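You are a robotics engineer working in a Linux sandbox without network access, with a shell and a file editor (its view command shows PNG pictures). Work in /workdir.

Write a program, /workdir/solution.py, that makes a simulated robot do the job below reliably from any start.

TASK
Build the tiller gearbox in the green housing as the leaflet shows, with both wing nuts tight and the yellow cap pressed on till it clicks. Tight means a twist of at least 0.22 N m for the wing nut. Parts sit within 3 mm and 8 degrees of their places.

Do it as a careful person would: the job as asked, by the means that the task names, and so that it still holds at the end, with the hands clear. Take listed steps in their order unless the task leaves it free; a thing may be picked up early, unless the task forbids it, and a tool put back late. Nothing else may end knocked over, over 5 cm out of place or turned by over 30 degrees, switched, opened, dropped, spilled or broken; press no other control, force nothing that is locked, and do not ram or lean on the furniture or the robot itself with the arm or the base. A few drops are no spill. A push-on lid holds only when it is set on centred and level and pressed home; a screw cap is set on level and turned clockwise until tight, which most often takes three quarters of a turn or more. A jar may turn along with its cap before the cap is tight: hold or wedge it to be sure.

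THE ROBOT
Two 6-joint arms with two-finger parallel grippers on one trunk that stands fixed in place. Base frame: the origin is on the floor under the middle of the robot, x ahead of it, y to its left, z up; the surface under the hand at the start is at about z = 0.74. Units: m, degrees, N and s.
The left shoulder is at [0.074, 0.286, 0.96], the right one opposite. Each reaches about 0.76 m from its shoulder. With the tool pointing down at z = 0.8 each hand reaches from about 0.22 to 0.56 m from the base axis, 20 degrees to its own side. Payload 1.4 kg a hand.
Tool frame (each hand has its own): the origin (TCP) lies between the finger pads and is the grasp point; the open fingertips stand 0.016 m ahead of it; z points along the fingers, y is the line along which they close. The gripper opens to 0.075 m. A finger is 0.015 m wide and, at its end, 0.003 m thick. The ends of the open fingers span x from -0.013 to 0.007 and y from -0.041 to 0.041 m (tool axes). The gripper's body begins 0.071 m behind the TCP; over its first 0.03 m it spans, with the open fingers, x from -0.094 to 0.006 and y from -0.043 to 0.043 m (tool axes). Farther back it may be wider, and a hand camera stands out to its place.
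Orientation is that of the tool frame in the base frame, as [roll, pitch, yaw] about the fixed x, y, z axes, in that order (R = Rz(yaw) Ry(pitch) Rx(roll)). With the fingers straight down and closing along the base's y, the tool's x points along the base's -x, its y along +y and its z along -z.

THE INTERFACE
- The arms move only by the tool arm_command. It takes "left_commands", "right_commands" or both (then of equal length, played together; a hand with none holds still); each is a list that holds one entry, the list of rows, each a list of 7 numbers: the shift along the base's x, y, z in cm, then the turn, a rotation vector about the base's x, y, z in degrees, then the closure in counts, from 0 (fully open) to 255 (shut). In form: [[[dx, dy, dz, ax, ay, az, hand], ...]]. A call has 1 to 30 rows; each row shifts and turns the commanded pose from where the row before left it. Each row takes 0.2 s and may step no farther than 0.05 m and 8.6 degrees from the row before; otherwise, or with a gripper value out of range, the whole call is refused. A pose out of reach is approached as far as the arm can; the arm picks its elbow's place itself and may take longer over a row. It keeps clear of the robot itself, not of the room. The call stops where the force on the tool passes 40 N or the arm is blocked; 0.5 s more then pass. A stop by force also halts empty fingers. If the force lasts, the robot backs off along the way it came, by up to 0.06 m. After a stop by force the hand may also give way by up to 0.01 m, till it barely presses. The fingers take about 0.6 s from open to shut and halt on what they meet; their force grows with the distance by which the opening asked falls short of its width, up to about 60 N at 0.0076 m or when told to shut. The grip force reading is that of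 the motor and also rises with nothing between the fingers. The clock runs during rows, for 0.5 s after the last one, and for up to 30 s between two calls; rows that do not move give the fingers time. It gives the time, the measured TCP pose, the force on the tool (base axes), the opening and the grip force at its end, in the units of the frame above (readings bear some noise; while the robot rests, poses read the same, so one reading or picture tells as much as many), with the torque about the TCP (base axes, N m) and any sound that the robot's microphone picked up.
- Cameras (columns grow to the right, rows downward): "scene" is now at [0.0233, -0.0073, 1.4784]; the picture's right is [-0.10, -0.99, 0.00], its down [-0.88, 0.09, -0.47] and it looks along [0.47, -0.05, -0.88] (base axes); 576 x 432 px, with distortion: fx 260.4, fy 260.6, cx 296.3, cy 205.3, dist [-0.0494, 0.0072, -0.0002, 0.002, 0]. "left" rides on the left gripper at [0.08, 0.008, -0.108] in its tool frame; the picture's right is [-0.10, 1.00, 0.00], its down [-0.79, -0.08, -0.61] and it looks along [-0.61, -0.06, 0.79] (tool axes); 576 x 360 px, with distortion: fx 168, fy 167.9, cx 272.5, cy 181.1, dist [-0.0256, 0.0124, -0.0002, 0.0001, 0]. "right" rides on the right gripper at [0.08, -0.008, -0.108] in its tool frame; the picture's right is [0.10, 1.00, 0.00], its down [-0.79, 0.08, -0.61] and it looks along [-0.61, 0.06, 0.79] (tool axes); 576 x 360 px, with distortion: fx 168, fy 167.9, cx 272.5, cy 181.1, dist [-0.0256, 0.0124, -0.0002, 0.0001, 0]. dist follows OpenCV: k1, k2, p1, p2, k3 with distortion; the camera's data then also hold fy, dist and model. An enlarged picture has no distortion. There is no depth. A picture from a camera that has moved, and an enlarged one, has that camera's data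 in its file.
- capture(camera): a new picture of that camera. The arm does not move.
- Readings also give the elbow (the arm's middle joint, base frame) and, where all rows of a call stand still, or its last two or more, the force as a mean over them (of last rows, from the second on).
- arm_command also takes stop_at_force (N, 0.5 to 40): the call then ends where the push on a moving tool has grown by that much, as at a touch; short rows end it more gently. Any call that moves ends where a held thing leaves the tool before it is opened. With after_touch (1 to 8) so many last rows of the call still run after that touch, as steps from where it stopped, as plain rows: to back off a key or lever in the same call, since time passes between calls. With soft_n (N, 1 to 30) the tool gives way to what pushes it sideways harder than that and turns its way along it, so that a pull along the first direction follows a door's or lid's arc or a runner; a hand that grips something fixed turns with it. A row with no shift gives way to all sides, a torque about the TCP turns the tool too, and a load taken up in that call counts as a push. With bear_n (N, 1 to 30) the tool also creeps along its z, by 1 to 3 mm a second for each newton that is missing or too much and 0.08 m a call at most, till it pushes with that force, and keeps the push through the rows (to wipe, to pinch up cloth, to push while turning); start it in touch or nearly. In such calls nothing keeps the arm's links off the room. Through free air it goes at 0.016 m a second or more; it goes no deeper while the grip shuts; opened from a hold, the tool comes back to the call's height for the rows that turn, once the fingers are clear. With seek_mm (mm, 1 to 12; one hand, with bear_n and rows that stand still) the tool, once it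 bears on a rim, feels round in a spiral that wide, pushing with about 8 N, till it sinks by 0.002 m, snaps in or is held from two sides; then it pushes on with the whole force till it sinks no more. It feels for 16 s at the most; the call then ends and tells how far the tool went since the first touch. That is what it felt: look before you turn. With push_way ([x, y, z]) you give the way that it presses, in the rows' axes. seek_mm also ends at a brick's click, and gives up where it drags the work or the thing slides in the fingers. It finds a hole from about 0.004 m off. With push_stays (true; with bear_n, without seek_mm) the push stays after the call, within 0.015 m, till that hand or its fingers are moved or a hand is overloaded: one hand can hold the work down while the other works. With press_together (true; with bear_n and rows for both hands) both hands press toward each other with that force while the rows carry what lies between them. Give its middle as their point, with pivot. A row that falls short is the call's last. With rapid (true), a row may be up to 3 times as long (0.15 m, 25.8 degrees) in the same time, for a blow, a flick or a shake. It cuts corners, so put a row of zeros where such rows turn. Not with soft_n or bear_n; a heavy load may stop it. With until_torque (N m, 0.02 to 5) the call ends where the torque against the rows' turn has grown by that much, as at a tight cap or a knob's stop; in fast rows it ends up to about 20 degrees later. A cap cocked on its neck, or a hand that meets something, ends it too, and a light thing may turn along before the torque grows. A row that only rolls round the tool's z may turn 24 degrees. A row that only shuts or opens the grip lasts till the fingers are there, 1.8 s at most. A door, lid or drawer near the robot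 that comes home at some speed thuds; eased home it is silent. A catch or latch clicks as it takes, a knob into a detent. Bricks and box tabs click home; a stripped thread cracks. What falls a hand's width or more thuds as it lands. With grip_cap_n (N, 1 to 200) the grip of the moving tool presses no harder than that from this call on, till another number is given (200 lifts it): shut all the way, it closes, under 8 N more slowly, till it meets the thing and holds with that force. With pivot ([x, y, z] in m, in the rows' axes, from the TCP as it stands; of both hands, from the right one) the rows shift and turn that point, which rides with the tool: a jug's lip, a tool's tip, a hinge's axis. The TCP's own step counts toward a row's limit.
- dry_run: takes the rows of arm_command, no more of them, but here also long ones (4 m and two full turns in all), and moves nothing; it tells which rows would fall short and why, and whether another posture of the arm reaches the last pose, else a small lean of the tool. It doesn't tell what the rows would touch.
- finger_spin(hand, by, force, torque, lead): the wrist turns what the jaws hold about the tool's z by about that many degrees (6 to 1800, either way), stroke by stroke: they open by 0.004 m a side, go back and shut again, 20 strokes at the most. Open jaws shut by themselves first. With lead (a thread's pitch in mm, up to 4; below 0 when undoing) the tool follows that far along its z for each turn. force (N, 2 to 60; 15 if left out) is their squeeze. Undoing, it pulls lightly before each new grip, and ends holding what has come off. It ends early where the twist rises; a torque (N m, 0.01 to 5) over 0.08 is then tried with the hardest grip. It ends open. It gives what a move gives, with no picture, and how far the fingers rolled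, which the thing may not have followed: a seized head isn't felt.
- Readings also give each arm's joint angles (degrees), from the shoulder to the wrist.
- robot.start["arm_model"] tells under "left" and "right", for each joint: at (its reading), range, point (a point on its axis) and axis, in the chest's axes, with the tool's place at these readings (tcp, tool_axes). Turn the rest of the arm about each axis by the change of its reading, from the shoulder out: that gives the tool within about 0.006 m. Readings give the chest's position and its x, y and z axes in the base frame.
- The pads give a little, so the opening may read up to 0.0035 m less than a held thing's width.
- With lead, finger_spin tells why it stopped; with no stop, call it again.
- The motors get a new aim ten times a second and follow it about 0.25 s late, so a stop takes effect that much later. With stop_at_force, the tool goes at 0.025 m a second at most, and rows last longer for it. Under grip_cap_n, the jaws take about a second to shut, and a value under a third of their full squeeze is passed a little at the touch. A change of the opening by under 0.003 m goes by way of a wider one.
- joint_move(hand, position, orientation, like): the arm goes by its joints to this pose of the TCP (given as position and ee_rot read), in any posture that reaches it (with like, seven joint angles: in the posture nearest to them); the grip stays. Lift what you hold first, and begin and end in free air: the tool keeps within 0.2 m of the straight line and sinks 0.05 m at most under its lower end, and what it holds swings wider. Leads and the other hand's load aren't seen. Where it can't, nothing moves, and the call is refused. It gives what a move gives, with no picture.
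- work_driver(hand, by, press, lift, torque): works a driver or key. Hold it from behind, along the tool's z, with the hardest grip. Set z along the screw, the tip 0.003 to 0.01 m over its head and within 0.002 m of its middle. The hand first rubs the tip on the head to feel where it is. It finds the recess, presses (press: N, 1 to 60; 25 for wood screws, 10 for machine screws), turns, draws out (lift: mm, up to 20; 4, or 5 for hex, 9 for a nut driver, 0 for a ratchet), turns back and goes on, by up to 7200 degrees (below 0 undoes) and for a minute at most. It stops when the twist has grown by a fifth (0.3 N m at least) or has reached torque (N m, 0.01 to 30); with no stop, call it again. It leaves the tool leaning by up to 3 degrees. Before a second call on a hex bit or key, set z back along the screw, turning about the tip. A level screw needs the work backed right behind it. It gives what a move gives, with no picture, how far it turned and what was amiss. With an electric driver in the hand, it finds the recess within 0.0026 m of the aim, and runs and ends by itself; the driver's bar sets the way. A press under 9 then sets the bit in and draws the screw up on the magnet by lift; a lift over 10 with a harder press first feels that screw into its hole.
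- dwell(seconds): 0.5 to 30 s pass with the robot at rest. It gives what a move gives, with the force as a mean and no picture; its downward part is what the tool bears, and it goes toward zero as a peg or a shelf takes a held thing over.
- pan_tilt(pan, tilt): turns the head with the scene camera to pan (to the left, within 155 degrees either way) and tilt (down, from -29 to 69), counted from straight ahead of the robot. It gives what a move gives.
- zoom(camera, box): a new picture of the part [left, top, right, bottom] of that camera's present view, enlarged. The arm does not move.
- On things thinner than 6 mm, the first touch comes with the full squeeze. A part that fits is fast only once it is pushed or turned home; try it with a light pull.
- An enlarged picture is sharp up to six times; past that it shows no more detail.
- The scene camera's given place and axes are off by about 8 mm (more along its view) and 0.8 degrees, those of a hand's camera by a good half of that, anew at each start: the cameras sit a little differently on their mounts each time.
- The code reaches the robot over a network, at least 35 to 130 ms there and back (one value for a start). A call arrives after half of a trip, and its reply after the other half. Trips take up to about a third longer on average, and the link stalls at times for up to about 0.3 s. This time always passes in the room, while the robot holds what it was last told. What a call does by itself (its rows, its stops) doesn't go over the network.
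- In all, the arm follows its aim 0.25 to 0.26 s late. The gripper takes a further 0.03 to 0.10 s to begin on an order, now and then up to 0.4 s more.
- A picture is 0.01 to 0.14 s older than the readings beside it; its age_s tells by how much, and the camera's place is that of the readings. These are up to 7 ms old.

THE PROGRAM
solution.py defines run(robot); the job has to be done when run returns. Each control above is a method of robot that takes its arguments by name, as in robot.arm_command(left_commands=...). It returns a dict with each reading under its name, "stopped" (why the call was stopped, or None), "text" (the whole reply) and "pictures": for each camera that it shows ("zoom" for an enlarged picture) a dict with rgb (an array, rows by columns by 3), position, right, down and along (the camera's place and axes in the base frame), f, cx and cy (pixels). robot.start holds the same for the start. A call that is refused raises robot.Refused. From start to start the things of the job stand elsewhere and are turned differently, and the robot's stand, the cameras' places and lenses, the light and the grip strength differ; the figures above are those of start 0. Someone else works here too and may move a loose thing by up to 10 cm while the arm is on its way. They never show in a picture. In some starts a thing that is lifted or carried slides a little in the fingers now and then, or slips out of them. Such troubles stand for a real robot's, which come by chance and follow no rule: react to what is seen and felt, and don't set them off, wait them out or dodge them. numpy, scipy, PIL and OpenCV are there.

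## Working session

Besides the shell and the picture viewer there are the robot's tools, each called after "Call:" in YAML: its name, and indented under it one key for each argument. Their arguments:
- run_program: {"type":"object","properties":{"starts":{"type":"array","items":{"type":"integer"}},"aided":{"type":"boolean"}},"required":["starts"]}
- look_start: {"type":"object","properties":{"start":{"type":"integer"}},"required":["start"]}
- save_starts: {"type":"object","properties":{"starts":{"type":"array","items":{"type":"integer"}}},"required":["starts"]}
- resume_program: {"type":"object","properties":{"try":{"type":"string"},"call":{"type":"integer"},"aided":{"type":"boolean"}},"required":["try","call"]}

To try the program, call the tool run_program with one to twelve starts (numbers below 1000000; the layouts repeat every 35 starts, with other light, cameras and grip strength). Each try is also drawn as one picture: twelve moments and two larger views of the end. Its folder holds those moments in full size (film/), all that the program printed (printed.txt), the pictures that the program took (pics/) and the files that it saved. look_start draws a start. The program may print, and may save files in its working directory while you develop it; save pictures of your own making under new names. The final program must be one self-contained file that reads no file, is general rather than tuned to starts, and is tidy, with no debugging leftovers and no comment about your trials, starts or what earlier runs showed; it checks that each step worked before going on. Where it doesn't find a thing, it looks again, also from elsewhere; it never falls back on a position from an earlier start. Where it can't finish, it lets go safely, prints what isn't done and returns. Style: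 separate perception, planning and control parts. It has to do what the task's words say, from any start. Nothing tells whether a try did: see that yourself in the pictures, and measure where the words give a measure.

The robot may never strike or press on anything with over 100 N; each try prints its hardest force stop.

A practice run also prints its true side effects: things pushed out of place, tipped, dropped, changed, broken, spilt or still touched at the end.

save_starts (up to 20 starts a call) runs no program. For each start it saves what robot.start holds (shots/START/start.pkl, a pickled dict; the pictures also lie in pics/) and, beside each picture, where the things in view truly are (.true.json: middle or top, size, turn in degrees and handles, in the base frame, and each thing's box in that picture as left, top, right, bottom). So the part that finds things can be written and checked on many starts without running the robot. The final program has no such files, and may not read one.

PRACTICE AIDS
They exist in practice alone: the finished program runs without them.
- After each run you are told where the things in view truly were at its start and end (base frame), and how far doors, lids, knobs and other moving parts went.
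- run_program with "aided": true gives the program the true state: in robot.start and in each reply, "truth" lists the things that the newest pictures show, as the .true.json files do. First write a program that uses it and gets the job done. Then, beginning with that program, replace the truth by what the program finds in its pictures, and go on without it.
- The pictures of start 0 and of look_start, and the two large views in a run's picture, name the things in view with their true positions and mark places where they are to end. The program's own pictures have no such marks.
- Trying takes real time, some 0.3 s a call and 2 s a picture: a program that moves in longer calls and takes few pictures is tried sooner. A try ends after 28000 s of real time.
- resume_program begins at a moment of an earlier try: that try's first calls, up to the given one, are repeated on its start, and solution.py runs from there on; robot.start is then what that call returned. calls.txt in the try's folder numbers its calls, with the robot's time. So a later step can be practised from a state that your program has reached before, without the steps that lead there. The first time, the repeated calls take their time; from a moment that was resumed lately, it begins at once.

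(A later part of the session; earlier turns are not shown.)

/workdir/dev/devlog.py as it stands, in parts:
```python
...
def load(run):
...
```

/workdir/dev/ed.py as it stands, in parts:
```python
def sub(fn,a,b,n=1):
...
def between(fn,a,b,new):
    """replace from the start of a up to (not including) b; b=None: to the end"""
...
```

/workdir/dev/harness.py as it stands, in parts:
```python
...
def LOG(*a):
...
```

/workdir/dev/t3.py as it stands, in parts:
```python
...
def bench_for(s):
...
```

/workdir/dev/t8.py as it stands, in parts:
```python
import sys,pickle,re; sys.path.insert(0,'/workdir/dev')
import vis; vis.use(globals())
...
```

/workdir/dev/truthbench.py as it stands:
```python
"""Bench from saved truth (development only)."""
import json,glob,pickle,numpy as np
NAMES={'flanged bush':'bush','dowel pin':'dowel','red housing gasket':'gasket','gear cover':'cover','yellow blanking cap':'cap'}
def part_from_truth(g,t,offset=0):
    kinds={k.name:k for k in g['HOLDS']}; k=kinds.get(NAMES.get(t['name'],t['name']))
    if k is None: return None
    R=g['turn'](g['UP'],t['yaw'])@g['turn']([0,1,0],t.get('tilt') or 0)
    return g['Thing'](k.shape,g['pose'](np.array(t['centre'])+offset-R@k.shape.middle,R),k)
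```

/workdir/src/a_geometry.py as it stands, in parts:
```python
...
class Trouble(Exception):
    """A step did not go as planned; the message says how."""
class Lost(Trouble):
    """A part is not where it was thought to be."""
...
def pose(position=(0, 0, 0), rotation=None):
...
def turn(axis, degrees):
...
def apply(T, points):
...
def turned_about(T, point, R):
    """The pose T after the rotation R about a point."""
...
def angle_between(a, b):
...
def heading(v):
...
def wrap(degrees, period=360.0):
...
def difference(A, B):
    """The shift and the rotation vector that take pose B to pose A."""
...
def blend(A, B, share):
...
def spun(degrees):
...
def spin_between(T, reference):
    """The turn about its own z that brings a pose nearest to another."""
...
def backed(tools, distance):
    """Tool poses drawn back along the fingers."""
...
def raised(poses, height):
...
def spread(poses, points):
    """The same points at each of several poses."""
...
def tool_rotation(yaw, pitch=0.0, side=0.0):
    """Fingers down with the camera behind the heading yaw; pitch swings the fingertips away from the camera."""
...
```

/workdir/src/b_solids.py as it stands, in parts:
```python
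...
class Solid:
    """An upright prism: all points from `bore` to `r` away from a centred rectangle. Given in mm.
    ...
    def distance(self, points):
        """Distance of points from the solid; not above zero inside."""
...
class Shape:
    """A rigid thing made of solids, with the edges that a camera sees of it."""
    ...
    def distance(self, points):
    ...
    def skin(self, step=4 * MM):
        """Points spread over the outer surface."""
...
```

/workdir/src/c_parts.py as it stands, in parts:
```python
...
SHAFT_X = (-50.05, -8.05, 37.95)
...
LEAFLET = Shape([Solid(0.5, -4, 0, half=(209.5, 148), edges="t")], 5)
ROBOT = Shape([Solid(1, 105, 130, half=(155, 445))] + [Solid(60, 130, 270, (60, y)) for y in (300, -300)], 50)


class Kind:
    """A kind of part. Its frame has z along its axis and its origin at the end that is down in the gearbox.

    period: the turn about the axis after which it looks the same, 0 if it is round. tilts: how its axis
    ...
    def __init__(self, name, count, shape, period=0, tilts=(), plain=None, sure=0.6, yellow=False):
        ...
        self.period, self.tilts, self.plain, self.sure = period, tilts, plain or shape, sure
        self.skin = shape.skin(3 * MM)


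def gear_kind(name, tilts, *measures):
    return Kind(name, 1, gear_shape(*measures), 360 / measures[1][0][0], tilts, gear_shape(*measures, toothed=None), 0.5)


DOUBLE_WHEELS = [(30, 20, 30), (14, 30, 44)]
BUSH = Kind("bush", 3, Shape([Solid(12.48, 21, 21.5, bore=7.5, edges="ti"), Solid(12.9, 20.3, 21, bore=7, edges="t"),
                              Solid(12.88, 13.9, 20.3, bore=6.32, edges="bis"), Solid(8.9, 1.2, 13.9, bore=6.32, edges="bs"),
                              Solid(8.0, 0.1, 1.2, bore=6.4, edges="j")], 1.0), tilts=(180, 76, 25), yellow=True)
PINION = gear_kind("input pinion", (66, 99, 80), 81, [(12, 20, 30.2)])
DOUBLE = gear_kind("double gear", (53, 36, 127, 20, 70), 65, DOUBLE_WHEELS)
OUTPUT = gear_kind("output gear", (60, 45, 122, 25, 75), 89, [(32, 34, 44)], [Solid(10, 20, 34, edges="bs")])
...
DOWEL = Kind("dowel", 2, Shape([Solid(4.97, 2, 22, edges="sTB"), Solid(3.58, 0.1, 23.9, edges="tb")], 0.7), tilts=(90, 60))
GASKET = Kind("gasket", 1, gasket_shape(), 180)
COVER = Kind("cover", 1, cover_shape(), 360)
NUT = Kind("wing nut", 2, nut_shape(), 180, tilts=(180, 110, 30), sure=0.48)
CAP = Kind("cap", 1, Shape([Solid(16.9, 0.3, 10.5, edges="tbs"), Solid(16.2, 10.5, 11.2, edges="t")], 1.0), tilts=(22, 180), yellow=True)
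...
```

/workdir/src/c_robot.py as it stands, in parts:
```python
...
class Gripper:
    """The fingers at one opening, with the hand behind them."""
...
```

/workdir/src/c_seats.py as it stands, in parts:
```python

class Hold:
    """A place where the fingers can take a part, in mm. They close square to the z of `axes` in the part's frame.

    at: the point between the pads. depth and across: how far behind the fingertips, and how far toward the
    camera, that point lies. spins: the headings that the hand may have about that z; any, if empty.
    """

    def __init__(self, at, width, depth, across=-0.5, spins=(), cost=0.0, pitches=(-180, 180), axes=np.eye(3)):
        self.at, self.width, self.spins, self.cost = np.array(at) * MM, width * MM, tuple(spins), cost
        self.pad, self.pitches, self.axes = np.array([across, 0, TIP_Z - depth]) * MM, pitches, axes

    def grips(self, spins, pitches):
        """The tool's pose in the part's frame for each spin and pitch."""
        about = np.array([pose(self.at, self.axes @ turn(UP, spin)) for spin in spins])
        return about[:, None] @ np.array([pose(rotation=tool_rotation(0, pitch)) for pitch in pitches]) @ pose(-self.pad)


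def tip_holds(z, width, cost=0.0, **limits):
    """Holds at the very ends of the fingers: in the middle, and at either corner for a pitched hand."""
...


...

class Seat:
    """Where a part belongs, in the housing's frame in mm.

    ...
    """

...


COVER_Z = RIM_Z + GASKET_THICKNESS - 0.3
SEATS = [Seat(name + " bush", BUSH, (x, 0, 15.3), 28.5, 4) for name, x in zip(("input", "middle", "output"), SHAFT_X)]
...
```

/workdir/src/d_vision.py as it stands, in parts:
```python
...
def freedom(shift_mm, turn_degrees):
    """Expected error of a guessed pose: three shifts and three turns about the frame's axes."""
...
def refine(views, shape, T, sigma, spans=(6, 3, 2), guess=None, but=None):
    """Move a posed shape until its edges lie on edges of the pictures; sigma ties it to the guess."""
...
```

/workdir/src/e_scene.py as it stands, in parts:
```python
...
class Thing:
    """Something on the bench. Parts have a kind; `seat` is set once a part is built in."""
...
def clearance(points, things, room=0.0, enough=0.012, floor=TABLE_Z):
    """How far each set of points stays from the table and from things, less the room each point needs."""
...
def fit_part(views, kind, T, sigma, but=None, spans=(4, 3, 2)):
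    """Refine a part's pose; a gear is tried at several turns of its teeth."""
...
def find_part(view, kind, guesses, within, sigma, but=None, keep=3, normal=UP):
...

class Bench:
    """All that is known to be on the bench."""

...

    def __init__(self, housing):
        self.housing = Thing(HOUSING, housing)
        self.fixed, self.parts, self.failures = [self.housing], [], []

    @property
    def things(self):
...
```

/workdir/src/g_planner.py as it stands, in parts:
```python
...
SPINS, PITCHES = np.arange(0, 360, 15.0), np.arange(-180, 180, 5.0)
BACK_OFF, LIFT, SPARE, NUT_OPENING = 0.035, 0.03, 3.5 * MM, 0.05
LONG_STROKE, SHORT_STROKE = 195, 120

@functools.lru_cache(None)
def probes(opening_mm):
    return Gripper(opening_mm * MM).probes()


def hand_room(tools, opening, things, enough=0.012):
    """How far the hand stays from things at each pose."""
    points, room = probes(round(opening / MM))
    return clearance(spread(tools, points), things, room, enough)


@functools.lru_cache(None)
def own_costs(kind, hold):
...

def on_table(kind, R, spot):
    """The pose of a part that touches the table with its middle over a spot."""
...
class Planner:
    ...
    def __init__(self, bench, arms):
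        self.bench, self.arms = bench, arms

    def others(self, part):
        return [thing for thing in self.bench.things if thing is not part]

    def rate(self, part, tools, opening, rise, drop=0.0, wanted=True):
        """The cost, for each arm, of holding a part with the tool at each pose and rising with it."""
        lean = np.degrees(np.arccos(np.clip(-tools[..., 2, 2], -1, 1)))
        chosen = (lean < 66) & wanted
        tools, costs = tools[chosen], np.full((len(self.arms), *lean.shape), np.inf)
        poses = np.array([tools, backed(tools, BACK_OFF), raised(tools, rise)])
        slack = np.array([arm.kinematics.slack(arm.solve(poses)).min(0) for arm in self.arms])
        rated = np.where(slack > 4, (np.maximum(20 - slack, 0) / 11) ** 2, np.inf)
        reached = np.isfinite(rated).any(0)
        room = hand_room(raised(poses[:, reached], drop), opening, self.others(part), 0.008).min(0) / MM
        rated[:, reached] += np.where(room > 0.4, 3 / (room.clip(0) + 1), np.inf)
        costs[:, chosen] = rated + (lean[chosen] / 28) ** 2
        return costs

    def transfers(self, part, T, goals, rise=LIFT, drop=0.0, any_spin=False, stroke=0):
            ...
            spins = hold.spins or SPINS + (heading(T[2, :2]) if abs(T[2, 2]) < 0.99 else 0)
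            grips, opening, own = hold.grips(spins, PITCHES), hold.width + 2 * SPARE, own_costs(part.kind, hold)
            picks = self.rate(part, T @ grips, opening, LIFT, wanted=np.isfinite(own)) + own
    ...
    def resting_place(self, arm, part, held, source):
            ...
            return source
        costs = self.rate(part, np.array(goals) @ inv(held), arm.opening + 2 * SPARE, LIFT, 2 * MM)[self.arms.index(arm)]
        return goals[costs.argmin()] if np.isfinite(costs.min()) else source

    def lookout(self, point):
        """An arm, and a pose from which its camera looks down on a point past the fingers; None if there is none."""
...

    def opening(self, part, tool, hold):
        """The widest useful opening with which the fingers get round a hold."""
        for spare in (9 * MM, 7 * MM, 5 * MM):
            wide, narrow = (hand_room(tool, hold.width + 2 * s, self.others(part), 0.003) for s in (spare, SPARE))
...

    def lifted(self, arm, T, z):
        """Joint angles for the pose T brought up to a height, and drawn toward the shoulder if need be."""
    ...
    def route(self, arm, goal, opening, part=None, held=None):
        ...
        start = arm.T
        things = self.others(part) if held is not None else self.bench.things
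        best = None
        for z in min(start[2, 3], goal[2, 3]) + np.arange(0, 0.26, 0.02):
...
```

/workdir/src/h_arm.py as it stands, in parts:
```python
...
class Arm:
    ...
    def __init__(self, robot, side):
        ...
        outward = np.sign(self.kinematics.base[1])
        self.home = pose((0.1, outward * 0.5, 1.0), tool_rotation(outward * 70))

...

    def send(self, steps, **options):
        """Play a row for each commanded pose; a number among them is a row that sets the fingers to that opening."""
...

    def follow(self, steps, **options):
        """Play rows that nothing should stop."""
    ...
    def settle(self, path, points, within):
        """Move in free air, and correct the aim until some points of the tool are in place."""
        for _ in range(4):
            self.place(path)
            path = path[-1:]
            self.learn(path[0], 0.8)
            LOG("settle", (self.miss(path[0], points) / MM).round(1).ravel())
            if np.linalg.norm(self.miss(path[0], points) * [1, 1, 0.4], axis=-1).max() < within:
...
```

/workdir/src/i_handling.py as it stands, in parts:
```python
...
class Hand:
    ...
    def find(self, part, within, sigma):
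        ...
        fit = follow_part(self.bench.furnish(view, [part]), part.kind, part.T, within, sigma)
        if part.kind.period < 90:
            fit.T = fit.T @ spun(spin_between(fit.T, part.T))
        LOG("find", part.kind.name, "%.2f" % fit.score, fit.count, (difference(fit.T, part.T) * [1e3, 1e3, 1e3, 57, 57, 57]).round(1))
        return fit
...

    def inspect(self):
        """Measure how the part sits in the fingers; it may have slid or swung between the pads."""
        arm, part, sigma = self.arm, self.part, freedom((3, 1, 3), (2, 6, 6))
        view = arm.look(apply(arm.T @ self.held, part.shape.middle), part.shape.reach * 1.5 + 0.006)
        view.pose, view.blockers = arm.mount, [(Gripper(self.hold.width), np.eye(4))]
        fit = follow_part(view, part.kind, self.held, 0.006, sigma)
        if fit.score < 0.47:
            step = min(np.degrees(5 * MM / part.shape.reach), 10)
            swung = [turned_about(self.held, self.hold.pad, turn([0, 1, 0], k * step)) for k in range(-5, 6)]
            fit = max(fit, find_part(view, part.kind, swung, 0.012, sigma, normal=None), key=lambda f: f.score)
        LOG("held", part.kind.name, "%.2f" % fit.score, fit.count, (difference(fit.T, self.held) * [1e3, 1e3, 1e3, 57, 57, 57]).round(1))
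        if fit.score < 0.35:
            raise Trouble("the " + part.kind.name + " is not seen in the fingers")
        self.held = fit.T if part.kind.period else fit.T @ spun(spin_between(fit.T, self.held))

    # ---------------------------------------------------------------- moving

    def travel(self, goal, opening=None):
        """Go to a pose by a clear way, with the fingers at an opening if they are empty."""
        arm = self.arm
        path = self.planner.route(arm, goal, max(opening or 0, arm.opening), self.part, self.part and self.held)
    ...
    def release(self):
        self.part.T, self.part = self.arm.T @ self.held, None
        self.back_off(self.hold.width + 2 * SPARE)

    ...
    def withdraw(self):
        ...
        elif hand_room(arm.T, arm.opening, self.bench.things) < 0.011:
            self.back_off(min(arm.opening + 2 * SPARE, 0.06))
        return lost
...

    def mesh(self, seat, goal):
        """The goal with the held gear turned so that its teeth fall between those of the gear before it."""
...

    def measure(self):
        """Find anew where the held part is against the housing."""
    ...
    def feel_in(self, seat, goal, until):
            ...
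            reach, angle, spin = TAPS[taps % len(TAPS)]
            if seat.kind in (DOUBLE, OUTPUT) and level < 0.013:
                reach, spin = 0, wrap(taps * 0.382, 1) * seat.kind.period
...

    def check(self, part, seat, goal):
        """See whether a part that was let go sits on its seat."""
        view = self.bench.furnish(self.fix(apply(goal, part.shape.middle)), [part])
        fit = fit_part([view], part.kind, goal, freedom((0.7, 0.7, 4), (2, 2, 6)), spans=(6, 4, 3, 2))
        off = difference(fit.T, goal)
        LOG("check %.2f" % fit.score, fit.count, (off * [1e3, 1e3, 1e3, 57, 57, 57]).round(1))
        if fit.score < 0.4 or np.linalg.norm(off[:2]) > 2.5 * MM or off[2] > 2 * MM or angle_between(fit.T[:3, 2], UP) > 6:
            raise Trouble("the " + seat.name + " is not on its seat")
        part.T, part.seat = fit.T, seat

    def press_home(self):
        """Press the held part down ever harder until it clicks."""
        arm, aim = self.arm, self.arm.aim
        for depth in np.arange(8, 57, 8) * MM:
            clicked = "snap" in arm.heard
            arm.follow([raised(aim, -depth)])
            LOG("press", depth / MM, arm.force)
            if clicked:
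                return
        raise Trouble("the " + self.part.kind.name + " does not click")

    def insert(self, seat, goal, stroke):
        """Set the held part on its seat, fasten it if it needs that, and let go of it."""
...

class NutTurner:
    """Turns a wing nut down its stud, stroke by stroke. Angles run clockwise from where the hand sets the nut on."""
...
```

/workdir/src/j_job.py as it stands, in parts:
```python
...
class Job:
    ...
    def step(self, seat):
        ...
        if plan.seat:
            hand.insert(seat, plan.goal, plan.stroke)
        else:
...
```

```bash
cd /workdir; cat > dev/e1.py <<'E'
import sys; sys.path.insert(0,'/workdir/dev')
from ed import sub,between
# fences
sub('src/c_parts.py','''for y in (300, -300)], 50)
''','''for y in (300, -300)], 50)
# Room that the hands keep out of: round the robot's plate, and at the walls and the stock along them.
ROBOT_FENCE = Shape([Solid(17, 89, 146, half=(155, 445))], 50)
WALL_FENCE = Shape([Solid(1, 0, 900, (760, 0), (100, 600)), Solid(1, 0, 900, (0, 540), (700, 100)),
                    Solid(1, 0, 130, (0, 385), (700, 100))], 200)
''')
sub('src/c_parts.py','''        self.skin = shape.skin(3 * MM)
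''','''        self.skin = shape.skin(3 * MM)

    def alike(self, T, reference):
        """Of all poses in which the part looks as it does at T, the one nearest to a reference."""
        spin = spin_between(T, reference)
        return T @ spun(round(spin / self.period) * self.period if self.period else spin)
''')
sub('src/e_scene.py','''        self.fixed, self.parts, self.failures = [self.housing], [], []
''','''        self.fixed, self.parts, self.failures = [self.housing], [], []
        self.fences = [Thing(ROBOT_FENCE, pose(TABLE_Z * UP)), Thing(WALL_FENCE, housing)]
''')
sub('src/g_planner.py','''        self.bench, self.arms = bench, arms

    def others(self, part):
        return [thing for thing in self.bench.things if thing is not part]
''','''        self.bench, self.arms = bench, arms
        self.whim, self.dice = 0.0, np.random.default_rng(0)

    def others(self, part):
        return [thing for thing in self.bench.things + self.bench.fences if thing is not part]
''')
sub('src/g_planner.py','''        """The cost, for each arm, of holding a part with the tool at each pose and rising with it."""
''','''        """The cost, for each arm, of holding a part with the tool at each pose and rising with it.

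        A random share of `whim` is added, so that a step that has failed is tried in another way.
        """
''')
sub('src/g_planner.py','''        costs[:, chosen] = rated + (lean[chosen] / 28) ** 2
''','''        costs[:, chosen] = rated + (lean[chosen] / 28) ** 2 + self.whim * self.dice.random(rated.shape) ** 0.3
''')
sub('src/g_planner.py','''        things = self.others(part) if held is not None else self.bench.things
''','''        things = self.others(part)
''')
# holds
between('src/c_seats.py','class Hold:','    def grips','''class Hold:
    """A place where the fingers can take a part, in mm. They close square to the z of `axes` in the part's frame.

    at: the point between the pads. span: how far the touched line runs from there along that z, to both sides.
    pad: how far toward the camera, and how far behind the fingertips, that point lies.
    spins: the headings that the hand may have about that z; any, if empty.
    """

    def __init__(self, at, width, span, pad, spins=(), cost=0.0, pitches=(-180, 180), axes=np.eye(3)):
        self.at, self.width, self.spins, self.cost = np.array(at) * MM, width * MM, tuple(spins), cost
        self.pad, self.pitches, self.axes = np.array([pad[0], 0, TIP_Z - pad[1]]) * MM, pitches, axes
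        self.line = self.at + np.outer(np.linspace(-span, span, 7) * MM, axes[:, 2])

''')
between('src/c_seats.py','def tip_holds','class Seat','''def tip_holds(z, width, span, cost=0.0, **limits):
    """Holds near the ends of the fingers: in the middle, deeper, and toward either corner for a pitched hand."""
    pads = (((0, 3.5), 0), ((-1, 6), 0.2), ((3, 3.5), 0.3), ((-3, 3.5), 0.3), ((-3.5, 2.5), 0.4), ((-3, 8), 0.4))
    return [Hold((0, 0, z), width, span, pad, cost=cost + extra, **limits) for pad, extra in pads]


ALONG_WINGS = np.array([0, 180, 15, 195, -15, 165])
HOLDS = {
    BUSH: tip_holds(18, 25.6, 3) + tip_holds(6, 17.7, 4.5, 1.0),
    PINION: [Hold((0, 0, 66), 11.9, 11, (-3, 10))],
    DOUBLE: [Hold((0, 0, 55), 11.9, 6.5, (-2, 7))] + tip_holds(55, 11.9, 6.5, 0.6)[2:4],
    OUTPUT: [Hold((0, 0, 73), 11.9, 11, (-3, 10))],
    DOWEL: tip_holds(18, 10, 4) + tip_holds(12, 23.8, 2.5, 1.0, spins=(0, 180), axes=turn([1, 0, 0], 90))[:1],
    GASKET: [Hold((x, y, 0.7), 8.9, 0.7, (-0.5, 3.5), (0, 180)) for x in (-28, -21, 21, 28) for y in (44.45, -44.45)],
    COVER: [Hold((SHAFT_X[1], 0, 35), 27.6, 7, (-2, 7))],
    NUT: tip_holds(6.5, 16, 4, spins=ALONG_WINGS)[:4] + [Hold((0, 0, 12.7), 37.2, 1, pad, ALONG_WINGS + 90, 1.5, (-25, 50))
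                                                         for pad in ((-2.5, 8), (0, 5.5))],
    CAP: tip_holds(6.5, 34, 4),
}


''')
between('src/g_planner.py','@functools.lru_cache(None)\ndef own_costs','def on_table','''@functools.lru_cache(None)
def own_costs(kind, hold):
    """For each pitch, the cost of a hold: high at the pads' edge, infinite where the fingers strike the part."""
    grips = hold.grips((hold.spins or (90,))[:1], PITCHES)[0]
    room = kind.shape.distance(spread(grips, probes(round(hold.width / MM + 3))[0])).min(-1)
    x, _, z = np.moveaxis(spread(np.linalg.inv(grips), hold.line) / MM, -1, 0)
    inside = np.min([FRONT_X - x, TIP_Z - z, (x - np.interp(-z, -FINGER[:, 0], FINGER[:, 1])) / 1.37], axis=0).max(-1)
    costs = hold.cost + (np.maximum(5.5 - inside, 0) / 1.2) ** 2 * (kind is not GASKET)
    return np.where((room > 0.6 * MM) & (PITCHES >= hold.pitches[0]) & (PITCHES <= hold.pitches[1]), costs, np.inf)


''')
# arm
sub('src/h_arm.py','''pose((0.1, outward * 0.5, 1.0), tool_rotation(outward * 70))''','''pose((0.218, outward * 0.423, 1.03), tool_rotation(outward * 38, 15))''')
between('src/h_arm.py','    def send(self','    def follow(self','''    def rows_to(self, target, last, pace):
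        """Commanded poses, a row apart, on a straight line."""
        shift, angle = gap(target, last)
        n = max(1, int(np.ceil(max(shift / self.ROW_SHIFT, angle / self.ROW_TURN) / pace)))
        return [blend(last, target, (k + 1) / n) for k in range(n)]

    def send(self, steps, **options):
        """Play rows through commanded poses; a number among them is a row that sets the fingers to that opening."""
        rows, last = [], self.aim
        for step in steps:
            if np.ndim(step) == 0:
                self.closure, step = closure_for(step), last
            for aim in self.rows_to(step, last, 3 if options.get("rapid") else 1.05):
                change, last = difference(aim, last), aim
                rows.append((aim, [*(change[:3] * 100).tolist(), *np.degrees(change[3:]).tolist(), self.closure]))
        for first in range(0, len(rows), 30):
            aims, batch = zip(*rows[first:first + 30])
            try:
                reply = self.robot.arm_command(**{self.side + "_commands": [list(batch)]}, **options)
            except self.robot.Refused as refusal:
                raise Trouble(f"a move was refused: {refusal}")
            self.note(reply)
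            short = "out of reach" in reply["text"]
            self.aim = self.read if reply["stopped"] or short else aims[-1]
            if short:
                raise Trouble("the arm fell short of a pose")
            if reply["stopped"]:
                break
        return reply

    def rows_through(self, path, pace=1.0, start=None):
        """Commanded poses, a row apart, on straight lines through true poses."""
        aims = [self.aim if start is None else start]
        for target in path:
            aims += self.rows_to(self.aim_for(target), aims[-1], pace)
        return aims[1:]

''')
sub('src/h_arm.py','''        for _ in range(4):
            self.place(path)
            path = path[-1:]
            self.learn(path[0], 0.8)
''','''        for share in (0.7, 0.5, 0.35, 0.3):
            self.place(path)
            path = path[-1:]
            self.learn(path[0], share)
''')
E
python3 dev/e1.py; cat dev/devlog.py; time python3 dev/t3.py 0 1 2 3 4 5 > /tmp/a.txt & time python3 dev/t3.py 6 7 8 9 10 11 > /tmp/b.txt; wait; cat /tmp/a.txt /tmp/b.txt
```

```text
"""Logging proxy for development runs."""
import pickle, os, time, cv2, numpy as np
class Logged:
    def __init__(s, robot):
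        s._r=robot; s.Refused=robot.Refused; s.start=robot.start; s.n=0
        os.makedirs('my',exist_ok=True); s.f=open('log.pkl','wb'); s._save('start',{},robot.start)
    def _save(s,name,kw,r,dt=0):
        q=dict(r); q['pictures']={}
        for c,p in r.get('pictures',{}).items():
            fn=f'my/{s.n:04d}_{kw.get("camera",c)}.png'
            cv2.imwrite(fn,np.ascontiguousarray(p['rgb'][:,:,::-1]),[cv2.IMWRITE_PNG_COMPRESSION,1])
            q['pictures'][c]={**{k:v for k,v in p.items() if k!='rgb'},'file':fn}
        pickle.dump((s.n,name,kw,q,dt),s.f); s.f.flush()
    def __getattr__(s,name):
        fn=getattr(s._r,name)
        def call(**kw):
            t=time.time(); r=fn(**kw); s.n+=1; s._save(name,kw,r,time.time()-t); return r
        return call
def load(run):
    out=[]
    with open(os.path.join(run,'log.pkl'),'rb') as f:
        while True:
            try: out.append(pickle.load(f))
            except EOFError: break
    return out
def pic(run,entry):
    p=dict(next(iter(entry[3]['pictures'].values())))
    p['rgb']=cv2.imread(os.path.join(run,p['file']))[:,:,::-1].copy(); return p
0 [ 0.424 -0.064] 42s bus:r0.7/0/0 bus:r0.7/0/0 bus:r2.8/25/25 inp:r3.0/30/30 dou:r0.7/0/0 out:r0.7/0/0 dow:r0.7/0/0 dow:r0.7/0/0 gas:l1.1/5/5 cov:l1.9/20/20 win:l2.4/5/5s195h16 win:r3.9/10/10s195h37 cap:r3.7/18/5
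1 [0.472 0.094] 43s bus:l0.7/0/0 bus:l2.9/25/25 bus:r2.1/20/20 inp:l1.0/5/5 dou:l2.0/20/20 out:r2.3/25/25 dow:l3.1/30/30 dow:r1.8/20/20 gas:l1.3/5/5 cov:l1.8/5/5 win:l2.4/5/5s195h16 win:r7.3/30/30s120h37 cap:r4.2/29/30
2 [ 0.428 -0.023] 105s bus:r0.7/0/0 bus:r0.7/0/0 bus:l12.6/45/35->[0.38 0.42]t100(52s) bus:l4.8/31/45 inp:r0.8/5/5 dou:r0.7/0/0 out:r3.4/32/30 dow:l2.0/15/15 gas:l1.0/0/0 cov:l2.8/25/25 win:l2.4/5/5s195h16 win:r2.0/5/5s195h16 cap:r3.3/20/20
3 [0.428 0.033] 28s bus:l0.7/0/0 bus:r0.8/5/5 bus:r1.8/20/20 inp:r1.9/20/20 dou:l2.4/25/25 out:r0.7/0/0 dow:l0.9/5/5 dow:l2.5/25/25 gas:l1.0/0/0 cov:l0.7/5/5 win:l2.4/5/5s195h16 win:r2.0/5/5s195h16 cap:r4.7/30/30
4 [ 0.378 -0.067] 141s bus:r0.7/0/0 bus:r1.3/10/10 bus:r7.8/30/30->[ 0.22 -0.1 ]t0(17s) bus:r2.1/20/20 inp:r1.1/5/5 dou:r0.7/0/0 out:r0.7/0/0 dow:r76.3/0/0->[0.29 0.  ]t90(33s) dow:l21.7/0/0->[0.4  0.39]t90(27s) dow:l13.4/30/60 gas:l1.2/0/0 cov:l1.1/0/0 win:r2.4/5/5s195h16 win:r2.9/5/5s195h37 cap:r3.0/4/25
5 [0.363 0.015] 109s bus:r0.7/0/0 bus:l3.8/30/30 bus:l13.3/45/35->[0.35 0.47]t100(59s) bus:l5.4/21/55 inp:l2.0/20/20 dou:r0.7/0/0 out:r0.7/0/0 dow:r0.7/0/0 dow:r0.7/0/0 gas:l1.0/0/0 cov:l0.7/0/0 win:r6.2/20/20s120h37 win:r3.5/15/15s195h16 cap:r1.3/0/0
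6 [ 0.427 -0.071] 35s bus:r0.7/0/0 bus:r0.7/0/0 bus:r1.6/10/10 inp:r1.2/10/10 dou:r0.7/0/0 out:r0.7/1/0 dow:r0.7/0/0 dow:r0.9/0/0 gas:l1.3/5/5 cov:l2.0/20/20 win:l3.2/5/5s195h37 win:l11.7/40/40->[ 0.25 -0.  ]t0(3s) win:r1.8/5/5s195h16 cap:r3.8/25/25
7 [ 0.375 -0.022] 58s bus:r0.7/0/0 bus:l2.0/15/15 bus:r3.6/25/25 inp:r0.7/0/0 dou:r0.7/0/0 out:r1.4/10/10 dow:r0.7/0/0 dow:r0.7/0/0 gas:l1.0/0/0 cov:l0.7/5/5 win:l3.4/15/15s195h16 NONE-right wing nut cap:r3.4/15/15
8 [0.422 0.032] 29s bus:r1.8/10/10 bus:r0.7/0/0 bus:r0.7/0/0 inp:l0.7/0/0 dou:l3.0/30/30 out:r0.7/0/0 dow:l1.4/10/10 gas:l1.0/0/0 cov:l0.7/5/5 win:l2.4/5/5s195h16 win:r2.0/5/5s195h16 cap:r4.5/30/30
9 [ 0.414 -0.022] 88s bus:l0.7/0/0 bus:r0.7/0/0 bus:r0.7/0/0 inp:l0.7/0/0 dou:r0.7/0/0 out:r1.6/10/10 dow:r0.8/0/0 dow:r2.4/25/25 gas:l1.0/0/0 cov:l1.0/10/10 win:l3.6/10/10s195h37 win:l9.1/35/35s120h37 cap:r1.3/0/0
10 [ 0.476 -0.058] 33s bus:r1.1/5/5 bus:r2.8/25/25 bus:r4.2/35/35 inp:r1.1/10/10 dou:r0.7/5/5 out:r0.7/0/0 dow:r4.0/35/35 dow:r6.8/45/45 gas:l1.8/15/15 cov:l5.0/20/20->[ 0.3  -0.01]t0(5s) cov:r1.2/15/15 win:l3.2/10/10s195h16 win:r2.9/10/10s195h16 NONE-cap
11 [0.47  0.031] 29s bus:r2.5/25/25 bus:r1.7/5/5 bus:r3.8/30/30 inp:l0.7/0/0 dou:r5.8/24/50 out:r1.2/5/5 dow:l2.1/20/20 dow:r0.7/0/0 gas:l1.0/0/0 cov:l1.2/15/15 win:l2.4/5/5s195h16 win:l8.8/35/35s120h37 cap:r1.9/11/20
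real	4m34.762s
user	4m19.299s
sys	0m12.947s

real	7m49.249s
user	8m20.508s
sys	0m32.327s
```

```bash
cd /workdir; cat > dev/t8.py <<'E'
import sys; sys.path.insert(0,'/workdir/dev')
from t3 import *
for s,kind in ((7,NUT),(10,CAP),(4,DOWEL)):
    b,arms=bench_for(s); pl=Planner(b,arms)
    for p in b.loose:
        if p.kind is kind:
            print(s,p.middle,apply(inv(b.housing.T),p.middle),p.tilt,heading(p.T[:3,0]))
            for fences in (b.fences,b.fences[:1],[]):
                keep=b.fences; b.fences=fences; o=[]
                for hold in HOLDS[kind]:
                    spins = hold.spins or SPINS + (heading(p.T[2, :2]) if abs(p.T[2, 2]) < 0.99 else 0)
                    own=own_costs(kind,hold); c=pl.rate(p,p.T@hold.grips(spins,PITCHES),hold.width+2*SPARE,LIFT,wanted=np.isfinite(own))+own
                    a,i,j=np.unravel_index(c.argmin(),c.shape); o.append('%.1f(%d,%d)'%(c.min(),a,PITCHES[j]))
                print('   ',len(fences),*o); b.fences=keep
import json,glob
P=[]
for n in range(20):
    for t in json.load(open(glob.glob(f'/workdir/shots/{n}/pics/*scene*.true.json')[0])) if 0 else []: pass
E
python3 dev/t8.py; ls shots/7/pics; head -c 600 shots/7/pics/*scene*.true.json
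```

```text
7 [0.515 0.059 0.749] [-0.081  0.14   0.009] 0.0 -68.0
    2 1.8(0,15) inf(0,-180) 2.3(0,20) 2.9(0,10) 2.8(0,15) 2.4(0,15)
    1 1.8(0,15) inf(0,-180) 2.3(0,20) 2.9(0,10) 2.8(0,15) 2.4(0,15)
    0 1.8(0,15) inf(0,-180) 2.3(0,20) 2.9(0,10) 2.8(0,15) 2.4(0,15)
7 [ 0.196 -0.045  0.749] [ 0.023 -0.179  0.009] 0.0 12.0
    2 inf(0,-180) inf(0,-180) inf(0,-180) inf(0,-180) inf(0,-180) inf(0,-180)
    1 inf(0,-180) inf(0,-180) inf(0,-180) inf(0,-180) inf(0,-180) inf(0,-180)
    0 inf(0,-180) inf(0,-180) inf(0,-180) inf(0,-180) 3.3(1,-25) 3.0(1,-25)
10 [ 0.599 -0.249  0.751] [0.191 0.123 0.011] 21.999999999999996 44.0
    2 inf(0,-180) inf(0,-180) inf(0,-180) inf(0,-180) inf(0,-180) inf(0,-180)
    1 inf(0,-180) inf(0,-180) inf(0,-180) inf(0,-180) inf(0,-180) inf(0,-180)
    0 inf(0,-180) inf(0,-180) inf(0,-180) inf(0,-180) inf(0,-180) inf(0,-180)
4 [ 0.317 -0.218  0.745] [ 0.151 -0.061  0.005] 90.0 -176.0
    2 inf(0,-180) inf(0,-180) inf(0,-180) inf(0,-180) inf(0,-180) inf(0,-180) 4.7(1,85)
    1 inf(0,-180) inf(0,-180) inf(0,-180) inf(0,-180) inf(0,-180) inf(0,-180) 4.7(1,85)
    0 inf(0,-180) inf(0,-180) inf(0,-180) inf(0,-180) inf(0,-180) inf(0,-180) 4.7(1,85)
000_left.json
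000_left.png
000_left.true.json
000_right.json
000_right.png
000_right.true.json
000_scene.json
000_scene.png
000_scene.true.json
{"time_s": 0.0, "things": [{"name": "flanged bush", "centre": [0.292, -0.237, 0.76], "size": [0.026, 0.025, 0.022], "yaw": -51.0, "tilt": 0, "foot_top_z": [0.749, 0.77], "box": [374, 223, 384, 233]}, {"name": "flanged bush", "centre": [0.22, 0.008, 0.751], "size": [0.026, 0.025, 0.022], "yaw": -19.0, "tilt": 0, "foot_top_z": [0.74, 0.761], "box": [291, 246, 300, 256]}, {"name": "flanged bush", "centre": [0.203, -0.325, 0.751], "size": [0.026, 0.025, 0.022], "yaw": 126.0, "tilt": 0, "foot_top_z": [0.74, 0.761], "box": [408, 253, 418, 263]}, {"name": "input pinion", "centre": [0.376, -0.22, 0.78
```

```bash
cd /workdir; cat > dev/e1.py <<'E'
import sys; sys.path.insert(0,'/workdir/dev')
from ed import sub,between
sub('src/c_seats.py','''    spins: the headings that the hand may have about that z; any, if empty.
    """

    def __init__(self, at, width, span, pad, spins=(), cost=0.0, pitches=(-180, 180), axes=np.eye(3)):
        self.at, self.width, self.spins, self.cost = np.array(at) * MM, width * MM, tuple(spins), cost
''','''    spins: the headings that the hand may have about that z; any, if empty. spare: the least gap to each open finger.
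    """

    def __init__(self, at, width, span, pad, spins=(), cost=0.0, pitches=(-180, 180), axes=np.eye(3), spare=3.5):
        self.at, self.width, self.spins, self.cost = np.array(at) * MM, width * MM, tuple(spins), cost
        self.opening = (width + 2 * spare) * MM
''')
between('src/c_seats.py','    NUT: tip_holds','    CAP:','''    NUT: [*tip_holds(6.5, 16, 4, spins=ALONG_WINGS)[:4],
          *(Hold((0, 0, 12.7), 37.2, 1, pad, ALONG_WINGS + 90, 1.5, (-25, 50)) for pad in ((-2.5, 8), (0, 5.5))),
          *tip_holds(6.5, 16, 4, 4.0, spins=ASKEW_TO_WINGS, spare=8.5)[:4]],
''')
sub('src/c_seats.py','''ALONG_WINGS = np.array([0, 180, 15, 195, -15, 165])
''','''ALONG_WINGS = np.array([0, 180, 15, 195, -15, 165])
ASKEW_TO_WINGS = np.array([30, 210, -30, 150, 48, 228, -48, 132])
''')
sub('src/g_planner.py','''BACK_OFF, LIFT, SPARE, NUT_OPENING = 0.035, 0.03, 3.5 * MM, 0.05''','''BACK_OFF, LIFT, NUT_OPENING = 0.035, 0.03, 0.05''')
sub('src/g_planner.py','''probes(round(hold.width / MM + 3))''','''probes(round(hold.opening / MM - 4))''')
sub('src/g_planner.py','''hold.grips(spins, PITCHES), hold.width + 2 * SPARE, own_costs''','''hold.grips(spins, PITCHES), hold.opening, own_costs''')
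sub('src/g_planner.py','''        rated = np.where(slack > 4, (np.maximum(20 - slack, 0) / 11) ** 2, np.inf)
''','''        rated = np.where(slack > 2.5, (np.maximum(20 - slack, 0) / 11) ** 2 + 2 * np.maximum(5 - slack, 0), np.inf)
''')
sub('src/g_planner.py','''np.where(room > 0.4, 3 / (room.clip(0) + 1), np.inf)''','''np.where(room > -1.5, 3 / (room.clip(0) + 1) + 5 * np.maximum(0.6 - room, 0), np.inf)''')
sub('src/g_planner.py','''arm.opening + 2 * SPARE, LIFT, 2 * MM)''','''arm.opening + 8 * MM, LIFT, 2 * MM)''')
between('src/g_planner.py','        for spare in (9 * MM','    def lifted','''        narrow = hand_room(tool, hold.opening, self.others(part), 0.003)
        for opening in np.arange(hold.width + 18 * MM, hold.opening, -4 * MM):
            if hand_room(tool, opening, self.others(part), 0.003) > narrow - 0.3 * MM:
                return opening
        return hold.opening

''')
H='src/i_handling.py'
sub(H,'''        if part.kind.period < 90:
            fit.T = fit.T @ spun(spin_between(fit.T, part.T))
''','''        fit.T = part.kind.alike(fit.T, part.T)
''')
between(H,'    def inspect(self)','    # ---------------------------------------------------------------- moving','''    def inspect(self):
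        """Measure how the part sits in the fingers; it may have slid, swung or turned between the pads."""
        arm, part, sigma = self.arm, self.part, freedom((3, 1, 3), (2, 6, 6))
        if arm.opening < self.hold.width - 5 * MM:
            raise Lost("the " + part.kind.name + " has slipped out of the fingers")
        view = arm.look(apply(arm.T @ self.held, part.shape.middle), part.shape.reach * 1.5 + 0.006)
        view.pose, view.blockers = arm.mount, [(Gripper(self.hold.width), np.eye(4))]
        fit = follow_part(view, part.kind, self.held, 0.006, sigma)
        if fit.score < 0.47:
            step = min(np.degrees(5 * MM / part.shape.reach), 10)
            guesses = [turned_about(self.held, self.hold.pad, turn([0, 1, 0], k * step)) for k in range(-5, 6)]
            guesses += [self.held @ spun(spin) for spin in range(-45, 46, 10) if part.kind is NUT]
            wider = find_part(view, part.kind, guesses, 0.012, sigma, normal=None)
            fit = wider if wider.score > fit.score + 0.03 else fit
        fit.T = part.kind.alike(fit.T, self.held)
        LOG("held", part.kind.name, "%.2f" % fit.score, fit.count, (difference(fit.T, self.held) * [1e3, 1e3, 1e3, 57, 57, 57]).round(1))
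        if fit.score > 0.35:
            self.held = fit.T

''')
sub(H,'''self.back_off(self.hold.width + 2 * SPARE)''','''self.back_off(self.hold.width + 7 * MM)''')
sub(H,'''min(arm.opening + 2 * SPARE, 0.06)''','''min(arm.opening + 7 * MM, 0.06)''')
between(H,'    def mesh(self','    def measure','''    def meshed(self, seat, goal):
        """The goal with the held gear turned so that its teeth fall between those of the gear before it."""
        if seat.kind not in MESHES:
            return goal
        kind, there, here = MESHES[seat.kind]
        before, line = next(part for part in self.bench.parts if part.kind is kind), self.bench.housing.T
        wanted = 180 + 180 / here + spin_between(before.T, line) * there / here
        return goal @ spun(wrap(wanted + spin_between(goal, line), 360 / here))

    def bring(self, transfer):
        """Bring the held part over its seat; returns the goal, turned as the part and the hand need it."""
        seat, goal = transfer.seat, transfer.goal
        if not seat.spins:
            goal = self.meshed(seat, goal @ spun(spin_between(goal, goal @ transfer.grip @ self.held)))
        self.travel(raised(goal, seat.travel + 0.011) @ inv(self.held))
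        self.measure()
        return self.meshed(seat, goal)

''')
sub(H,'''            if seat.kind in (DOUBLE, OUTPUT) and level < 0.013:''','''            if seat.kind in MESHES and level < 0.013:''')
between(H,'    def check(self','    def press_home','''    def check(self, part, seat, goal):
        """See whether a part that was let go sits on its seat; if it does not seem to, look from elsewhere."""
        middle, found = apply(goal, part.shape.middle), Fit(part.T, 0.4)
        for look in range(3):
            if look:
                self.travel(self.planner.vantage(self.arm, middle))
            view = self.bench.furnish(self.fix(middle), [part])
            fit = max((fit_part([view], part.kind, raised(goal, z * MM), freedom((0.7, 0.7, 4), (2, 2, 6)), spans=(6, 4, 3, 2))
                       for z in (0, 4, 8)), key=lambda f: f.score)
            off = difference(fit.T, goal)
            LOG("check %.2f" % fit.score, fit.count, (off * [1e3, 1e3, 1e3, 57, 57, 57]).round(1))
            if fit.score > 0.4 and np.linalg.norm(off[:2]) < 2.5 * MM and off[2] < 2 * MM and angle_between(fit.T[:3, 2], UP) < 6:
                part.T, part.seat = small_wheel(view, fit.T) if part.kind is DOUBLE else fit.T, seat
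                return
            found = max(found, fit, key=lambda f: f.score)
        part.T = found.T
        raise Trouble("the " + seat.name + " is not on its seat")

''')
between(H,'    def insert(self','class NutTurner','''    def insert(self, transfer):
        """Set the held part on its seat, fasten it if it needs that, and let go of it."""
        part, seat, goal = self.part, transfer.seat, self.bring(transfer)
        if seat.kind is NUT:
            goal = NutTurner(self, goal, transfer.stroke).screw_on(seat)
        else:
            self.arm.heard = ""
            self.feel_in(seat, goal, seat.drop)
            if seat.kind is CAP:
                self.press_home()
            self.release()
        self.check(part, seat, goal)


''')
sub('src/j_job.py','hand.insert(seat, plan.goal, plan.stroke)','hand.insert(plan)')
sub('src/c_seats.py','''COVER_Z = RIM_Z''','''# For a gear: the gear that drives it, and the teeth of the two wheels that meet.
MESHES = {DOUBLE: (PINION, 12, 30), OUTPUT: (DOUBLE, 14, 32)}
COVER_Z = RIM_Z''')
sub('src/e_scene.py','''class Bench:''','''def small_wheel(view, T):
    """The double gear's pose, turned so that it tells how the teeth of its small wheel stand."""
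    fits = [refine([view], DOUBLE_TOP, T @ spun(spin), freedom((0.5, 0.5, 0.5), (1, 1, 6)), (4, 3, 2))
            for spin in np.arange(6) * 60 / 14]
    LOG("small wheel", [round(f.score, 2) for f in fits], fits[0].count)
    return max(fits, key=lambda f: f.score).T


class Bench:''')
between('src/g_planner.py','    def lookout','    def opening','''    def viewpoints(self, point, distance):
        """Tool poses from which a hand's camera looks down on a point past the fingers, and their costs for each arm."""
        sight, mount = turn([0, 1, 0], -16) @ UP, self.arms[0].mount[:3, 3]
        rotations = [tool_rotation(yaw, pitch) for yaw in np.arange(0, 360, 30) for pitch in (-15, 0, 15, 30)]
        tools = np.array([pose(point - R @ (distance * sight + mount), R) for R in rotations])
        return tools, self.rate(None, tools, 0.075, 0) + [(angle_between(R @ sight, -UP) / 15) ** 2 for R in rotations]

    def lookout(self, point):
        """An arm, and a pose from which it overlooks the table round a point; None if there is none."""
        tools, costs = self.viewpoints(point, 0.29)
        arm, k = np.unravel_index(costs.argmin(), costs.shape)
        return (self.arms[arm], tools[k]) if np.isfinite(costs.min()) else None

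    def vantage(self, arm, point):
        """A pose from which an arm sees a point close by, and from another side than now."""
        tools, costs = self.viewpoints(point, 0.2)
        turned = np.array([angle_between(T[:3, 0], arm.T[:3, 0]) for T in tools])
        return tools[(costs[self.arms.index(arm)] + 20 * (turned < 45) + 2 * self.dice.random(len(tools))).argmin()]

''')
E
python3 dev/e1.py; grep -n SPARE src/*; (python3 dev/t3.py 7 > /tmp/a.txt & python3 dev/t3.py 10 > /tmp/b.txt; wait; cat /tmp/a.txt /tmp/b.txt)
```

```text
7 [ 0.375 -0.022] 62s bus:r0.7/0/0 bus:l2.0/15/15 bus:r3.6/25/25 inp:r0.7/0/0 dou:r0.7/0/0 out:r1.4/10/10 dow:r0.7/0/0 dow:r0.7/0/0 gas:l1.0/0/0 cov:l0.7/5/5 win:l3.4/15/15s195h16 NONE-right wing nut cap:r3.4/15/15
10 [ 0.476 -0.058] 42s bus:r1.1/5/5 bus:r2.8/25/25 bus:r4.2/35/35 inp:r1.1/10/10 dou:r0.7/5/5 out:r0.7/0/0 dow:r4.0/35/35 dow:r6.8/45/45 gas:l1.8/15/15 cov:l5.0/20/20->[ 0.3  -0.01]t0(6s) cov:r1.2/15/15 win:l3.2/10/10s195h16 win:r2.9/10/10s195h16 cap:r12.4/29/50
```

```bash
cd /workdir; cat > dev/t8.py <<'E'
import sys; sys.path.insert(0,'/workdir/dev')
from t3 import *
b,arms=bench_for(7); pl=Planner(b,arms)
p=[p for p in b.loose if p.kind is NUT][1]; b.parts=[p]
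for hold in HOLDS[NUT][:1]+HOLDS[NUT][4:7]:
    own=own_costs(NUT,hold); print(hold.width,hold.pad,dict((int(a),round(c,1)) for a,c in zip(PITCHES,own) if np.isfinite(c) and a%10==0 and abs(a)<70))
    G=p.T@hold.grips(hold.spins,PITCHES)
    for i,s in enumerate(hold.spins):
        o=[]
        for j,a in enumerate(PITCHES):
            if a in (-45,-35,-25,-15,0,15):
                poses=np.array([G[i,j],backed(G[i,j],BACK_OFF),raised(G[i,j],LIFT)])
                sl=[x.kinematics.slack(x.solve(poses)).min() for x in arms]
                o.append('%d: s%.0f,%.0f r%.0f,%.0f'%(a,*sl,hand_room(poses,hold.opening,b.things,0.03).min()*1e3,clearance(spread(poses,probes(round(hold.opening*1e3))[0]),b.fixed[3:4],0,0.05,floor=0).min()*1e3))
        print('  ',s,' | '.join(o))
E
python3 dev/t8.py
```

```text
0.016 [0.    0.    0.013] {-60: np.float64(1.2), -50: np.float64(0.8), -40: np.float64(0.4), -30: np.float64(0.1), -20: np.float64(0.0), -10: np.float64(0.0), 0: np.float64(0.0), 10: np.float64(0.0), 20: np.float64(0.0), 30: np.float64(0.0), 40: np.float64(0.0), 50: np.float64(0.0), 60: np.float64(0.3)}
   0 -45: s15,4 r-21,49 | -35: s25,16 r-11,31 | -25: s33,28 r-5,15 | -15: s40,39 r-6,1 | 0: s44,53 r-19,-12 | 15: s36,41 r-18,-11
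   180 -45: s40,18 r-21,-12 | -35: s42,13 r-19,-12 | -25: s37,9 r-19,-12 | -15: s32,3 r-18,-12 | 0: s25,-5 r-16,-11 | 15: s16,-15 r-18,-12
   15 -45: s35,-5 r-21,44 | -35: s41,9 r-11,28 | -25: s41,23 r-6,13 | -15: s37,35 r-6,1 | 0: s29,52 r-19,-12 | 15: s20,40 r-18,-11
   195 -45: s20,-6 r-21,-12 | -35: s29,-8 r-19,-12 | -25: s36,-11 r-19,-12 | -15: s42,-15 r-18,-12 | 0: s40,-21 r-16,-11 | 15: s32,-29 r-18,-12
   -15 -45: s-5,14 r-21,50 | -35: s11,25 r-11,32 | -25: s22,35 r-6,17 | -15: s32,43 r-5,2 | 0: s45,50 r-19,-12 | 15: s51,42 r-18,-11
   165 -45: s29,39 r-21,-12 | -35: s25,32 r-19,-12 | -25: s21,26 r-19,-12 | -15: s17,20 r-18,-12 | 0: s10,11 r-16,-11 | 15: s1,-0 r-18,-12
0.037200000000000004 [-0.003  0.     0.008] {-20: np.float64(1.5), -10: np.float64(1.5), 0: np.float64(1.5), 10: np.float64(1.5), 20: np.float64(1.5), 30: np.float64(1.5), 40: np.float64(1.5), 50: np.float64(1.5)}
   90 -45: s-51,-1 r-19,-12 | -35: s-50,12 r-19,-12 | -25: s-50,24 r-19,-12 | -15: s-50,36 r-19,-12 | 0: s-51,52 r-18,-12 | 15: s-53,40 r-17,-12
   270 -45: s-90,1 r-16,8 | -35: s-90,-2 r-4,2 | -25: s-6,-5 r-6,-1 | -15: s16,-9 r-8,-3 | 0: s41,-16 r-13,-7 | 15: s60,-25 r-18,-11
   105 -45: s-55,8 r-19,-12 | -35: s-55,19 r-19,-12 | -25: s-55,30 r-19,-12 | -15: s-55,40 r-19,-12 | 0: s-56,52 r-18,-12 | 15: s-57,41 r-17,-12
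   285 -45: s-90,24 r-16,20 | -35: s-90,19 r3,14 | -25: s-7,14 r3,9 | -15: s16,9 r-3,3 | 0: s41,0 r-18,-11 | 15: s60,-10 r-19,-12
   75 -45: s-32,-9 r-16,-0 | -35: s-30,7 r-7,-1 | -25: s-30,20 r-10,-4 | -15: s-31,33 r-11,-5 | 0: s-35,52 r-12,-6 | 15: s-39,39 r-13,-7
   255 -45: s-90,-24 r-16,-8 | -35: s-90,-24 r-15,-8 | -25: s-1,-26 r-15,-8 | -15: s18,-28 r-16,-9 | 0: s42,-33 r-16,-11 | 15: s61,-39 r-14,-9
0.037200000000000004 [0.    0.    0.011] {-20: np.float64(1.5), -10: np.float64(1.5), 0: np.float64(1.5), 10: np.float64(1.5), 20: np.float64(1.5), 30: np.float64(1.5), 40: np.float64(1.5), 50: np.float64(1.5)}
   90 -45: s-50,-2 r-19,-12 | -35: s-50,11 r-19,-12 | -25: s-50,24 r-19,-12 | -15: s-50,35 r-18,-11 | 0: s-51,52 r-19,-12 | 15: s-53,41 r-18,-11
   270 -45: s-90,2 r-16,8 | -35: s-90,-1 r-3,3 | -25: s-9,-4 r-5,0 | -15: s15,-8 r-8,-2 | 0: s40,-16 r-13,-6 | 15: s61,-24 r-16,-10
   105 -45: s-55,7 r-19,-12 | -35: s-55,19 r-19,-12 | -25: s-55,30 r-19,-12 | -15: s-55,39 r-18,-11 | 0: s-56,52 r-19,-12 | 15: s-57,42 r-18,-11
   285 -45: s-90,25 r-16,21 | -35: s-90,20 r3,15 | -25: s-9,15 r4,9 | -15: s15,9 r-1,4 | 0: s40,1 r-15,-8 | 15: s61,-10 r-19,-12
   75 -45: s-31,-10 r-16,0 | -35: s-30,6 r-7,-1 | -25: s-30,20 r-10,-5 | -15: s-31,32 r-11,-5 | 0: s-34,51 r-12,-6 | 15: s-39,40 r-13,-8
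   255 -45: s-90,-23 r-16,-8 | -35: s-90,-23 r-15,-8 | -25: s-2,-25 r-15,-8 | -15: s17,-28 r-16,-9 | 0: s41,-33 r-16,-10 | 15: s61,-39 r-13,-9
0.016 [0.    0.    0.013] {-60: np.float64(5.2), -50: np.float64(4.8), -40: np.float64(4.4), -30: np.float64(4.1), -20: np.float64(4.0), -10: np.float64(4.0), 0: np.float64(4.0), 10: np.float64(4.0), 20: np.float64(4.0), 30: np.float64(4.0), 40: np.float64(4.0), 50: np.float64(4.0), 60: np.float64(4.3)}
   30 -45: s34,-12 r-21,39 | -35: s30,5 r-9,26 | -25: s25,19 r1,12 | -15: s21,32 r-6,1 | 0: s14,52 r-19,-12 | 15: s5,39 r-18,-11
   210 -45: s1,-31 r-21,-12 | -35: s14,-31 r-19,-12 | -25: s25,-32 r-19,-12 | -15: s34,-35 r-18,-12 | 0: s45,-39 r-16,-11 | 15: s47,-44 r-18,-12
   -30 -45: s-90,26 r-21,47 | -35: s-5,35 r-10,29 | -25: s13,43 r-2,14 | -15: s26,49 r-6,1 | 0: s43,46 r-19,-12 | 15: s58,36 r-18,-11
   150 -45: s7,46 r-21,-12 | -35: s5,49 r-19,-12 | -25: s3,42 r-19,-12 | -15: s-0,36 r-18,-12 | 0: s-6,27 r-16,-11 | 15: s-14,15 r-18,-12
   48 -45: s8,-16 r-21,29 | -35: s7,2 r-1,22 | -25: s4,17 r1,13 | -15: s1,31 r-5,2 | 0: s-5,52 r-19,-12 | 15: s-13,39 r-18,-11
   228 -45: s-90,-59 r-21,-12 | -35: s-4,-59 r-19,-12 | -25: s13,-59 r-19,-12 | -15: s26,-59 r-18,-12 | 0: s43,-60 r-16,-11 | 15: s58,-60 r-18,-12
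   -48 -45: s-90,44 r-21,42 | -35: s-90,50 r-8,26 | -25: s2,44 r1,12 | -15: s20,38 r-6,1 | 0: s42,29 r-19,-12 | 15: s62,17 r-18,-11
   132 -45: s-20,28 r-21,-12 | -35: s-19,37 r-19,-12 | -25: s-20,44 r-19,-12 | -15: s-21,50 r-18,-12 | 0: s-25,44 r-16,-11 | 15: s-31,34 r-18,-12
```

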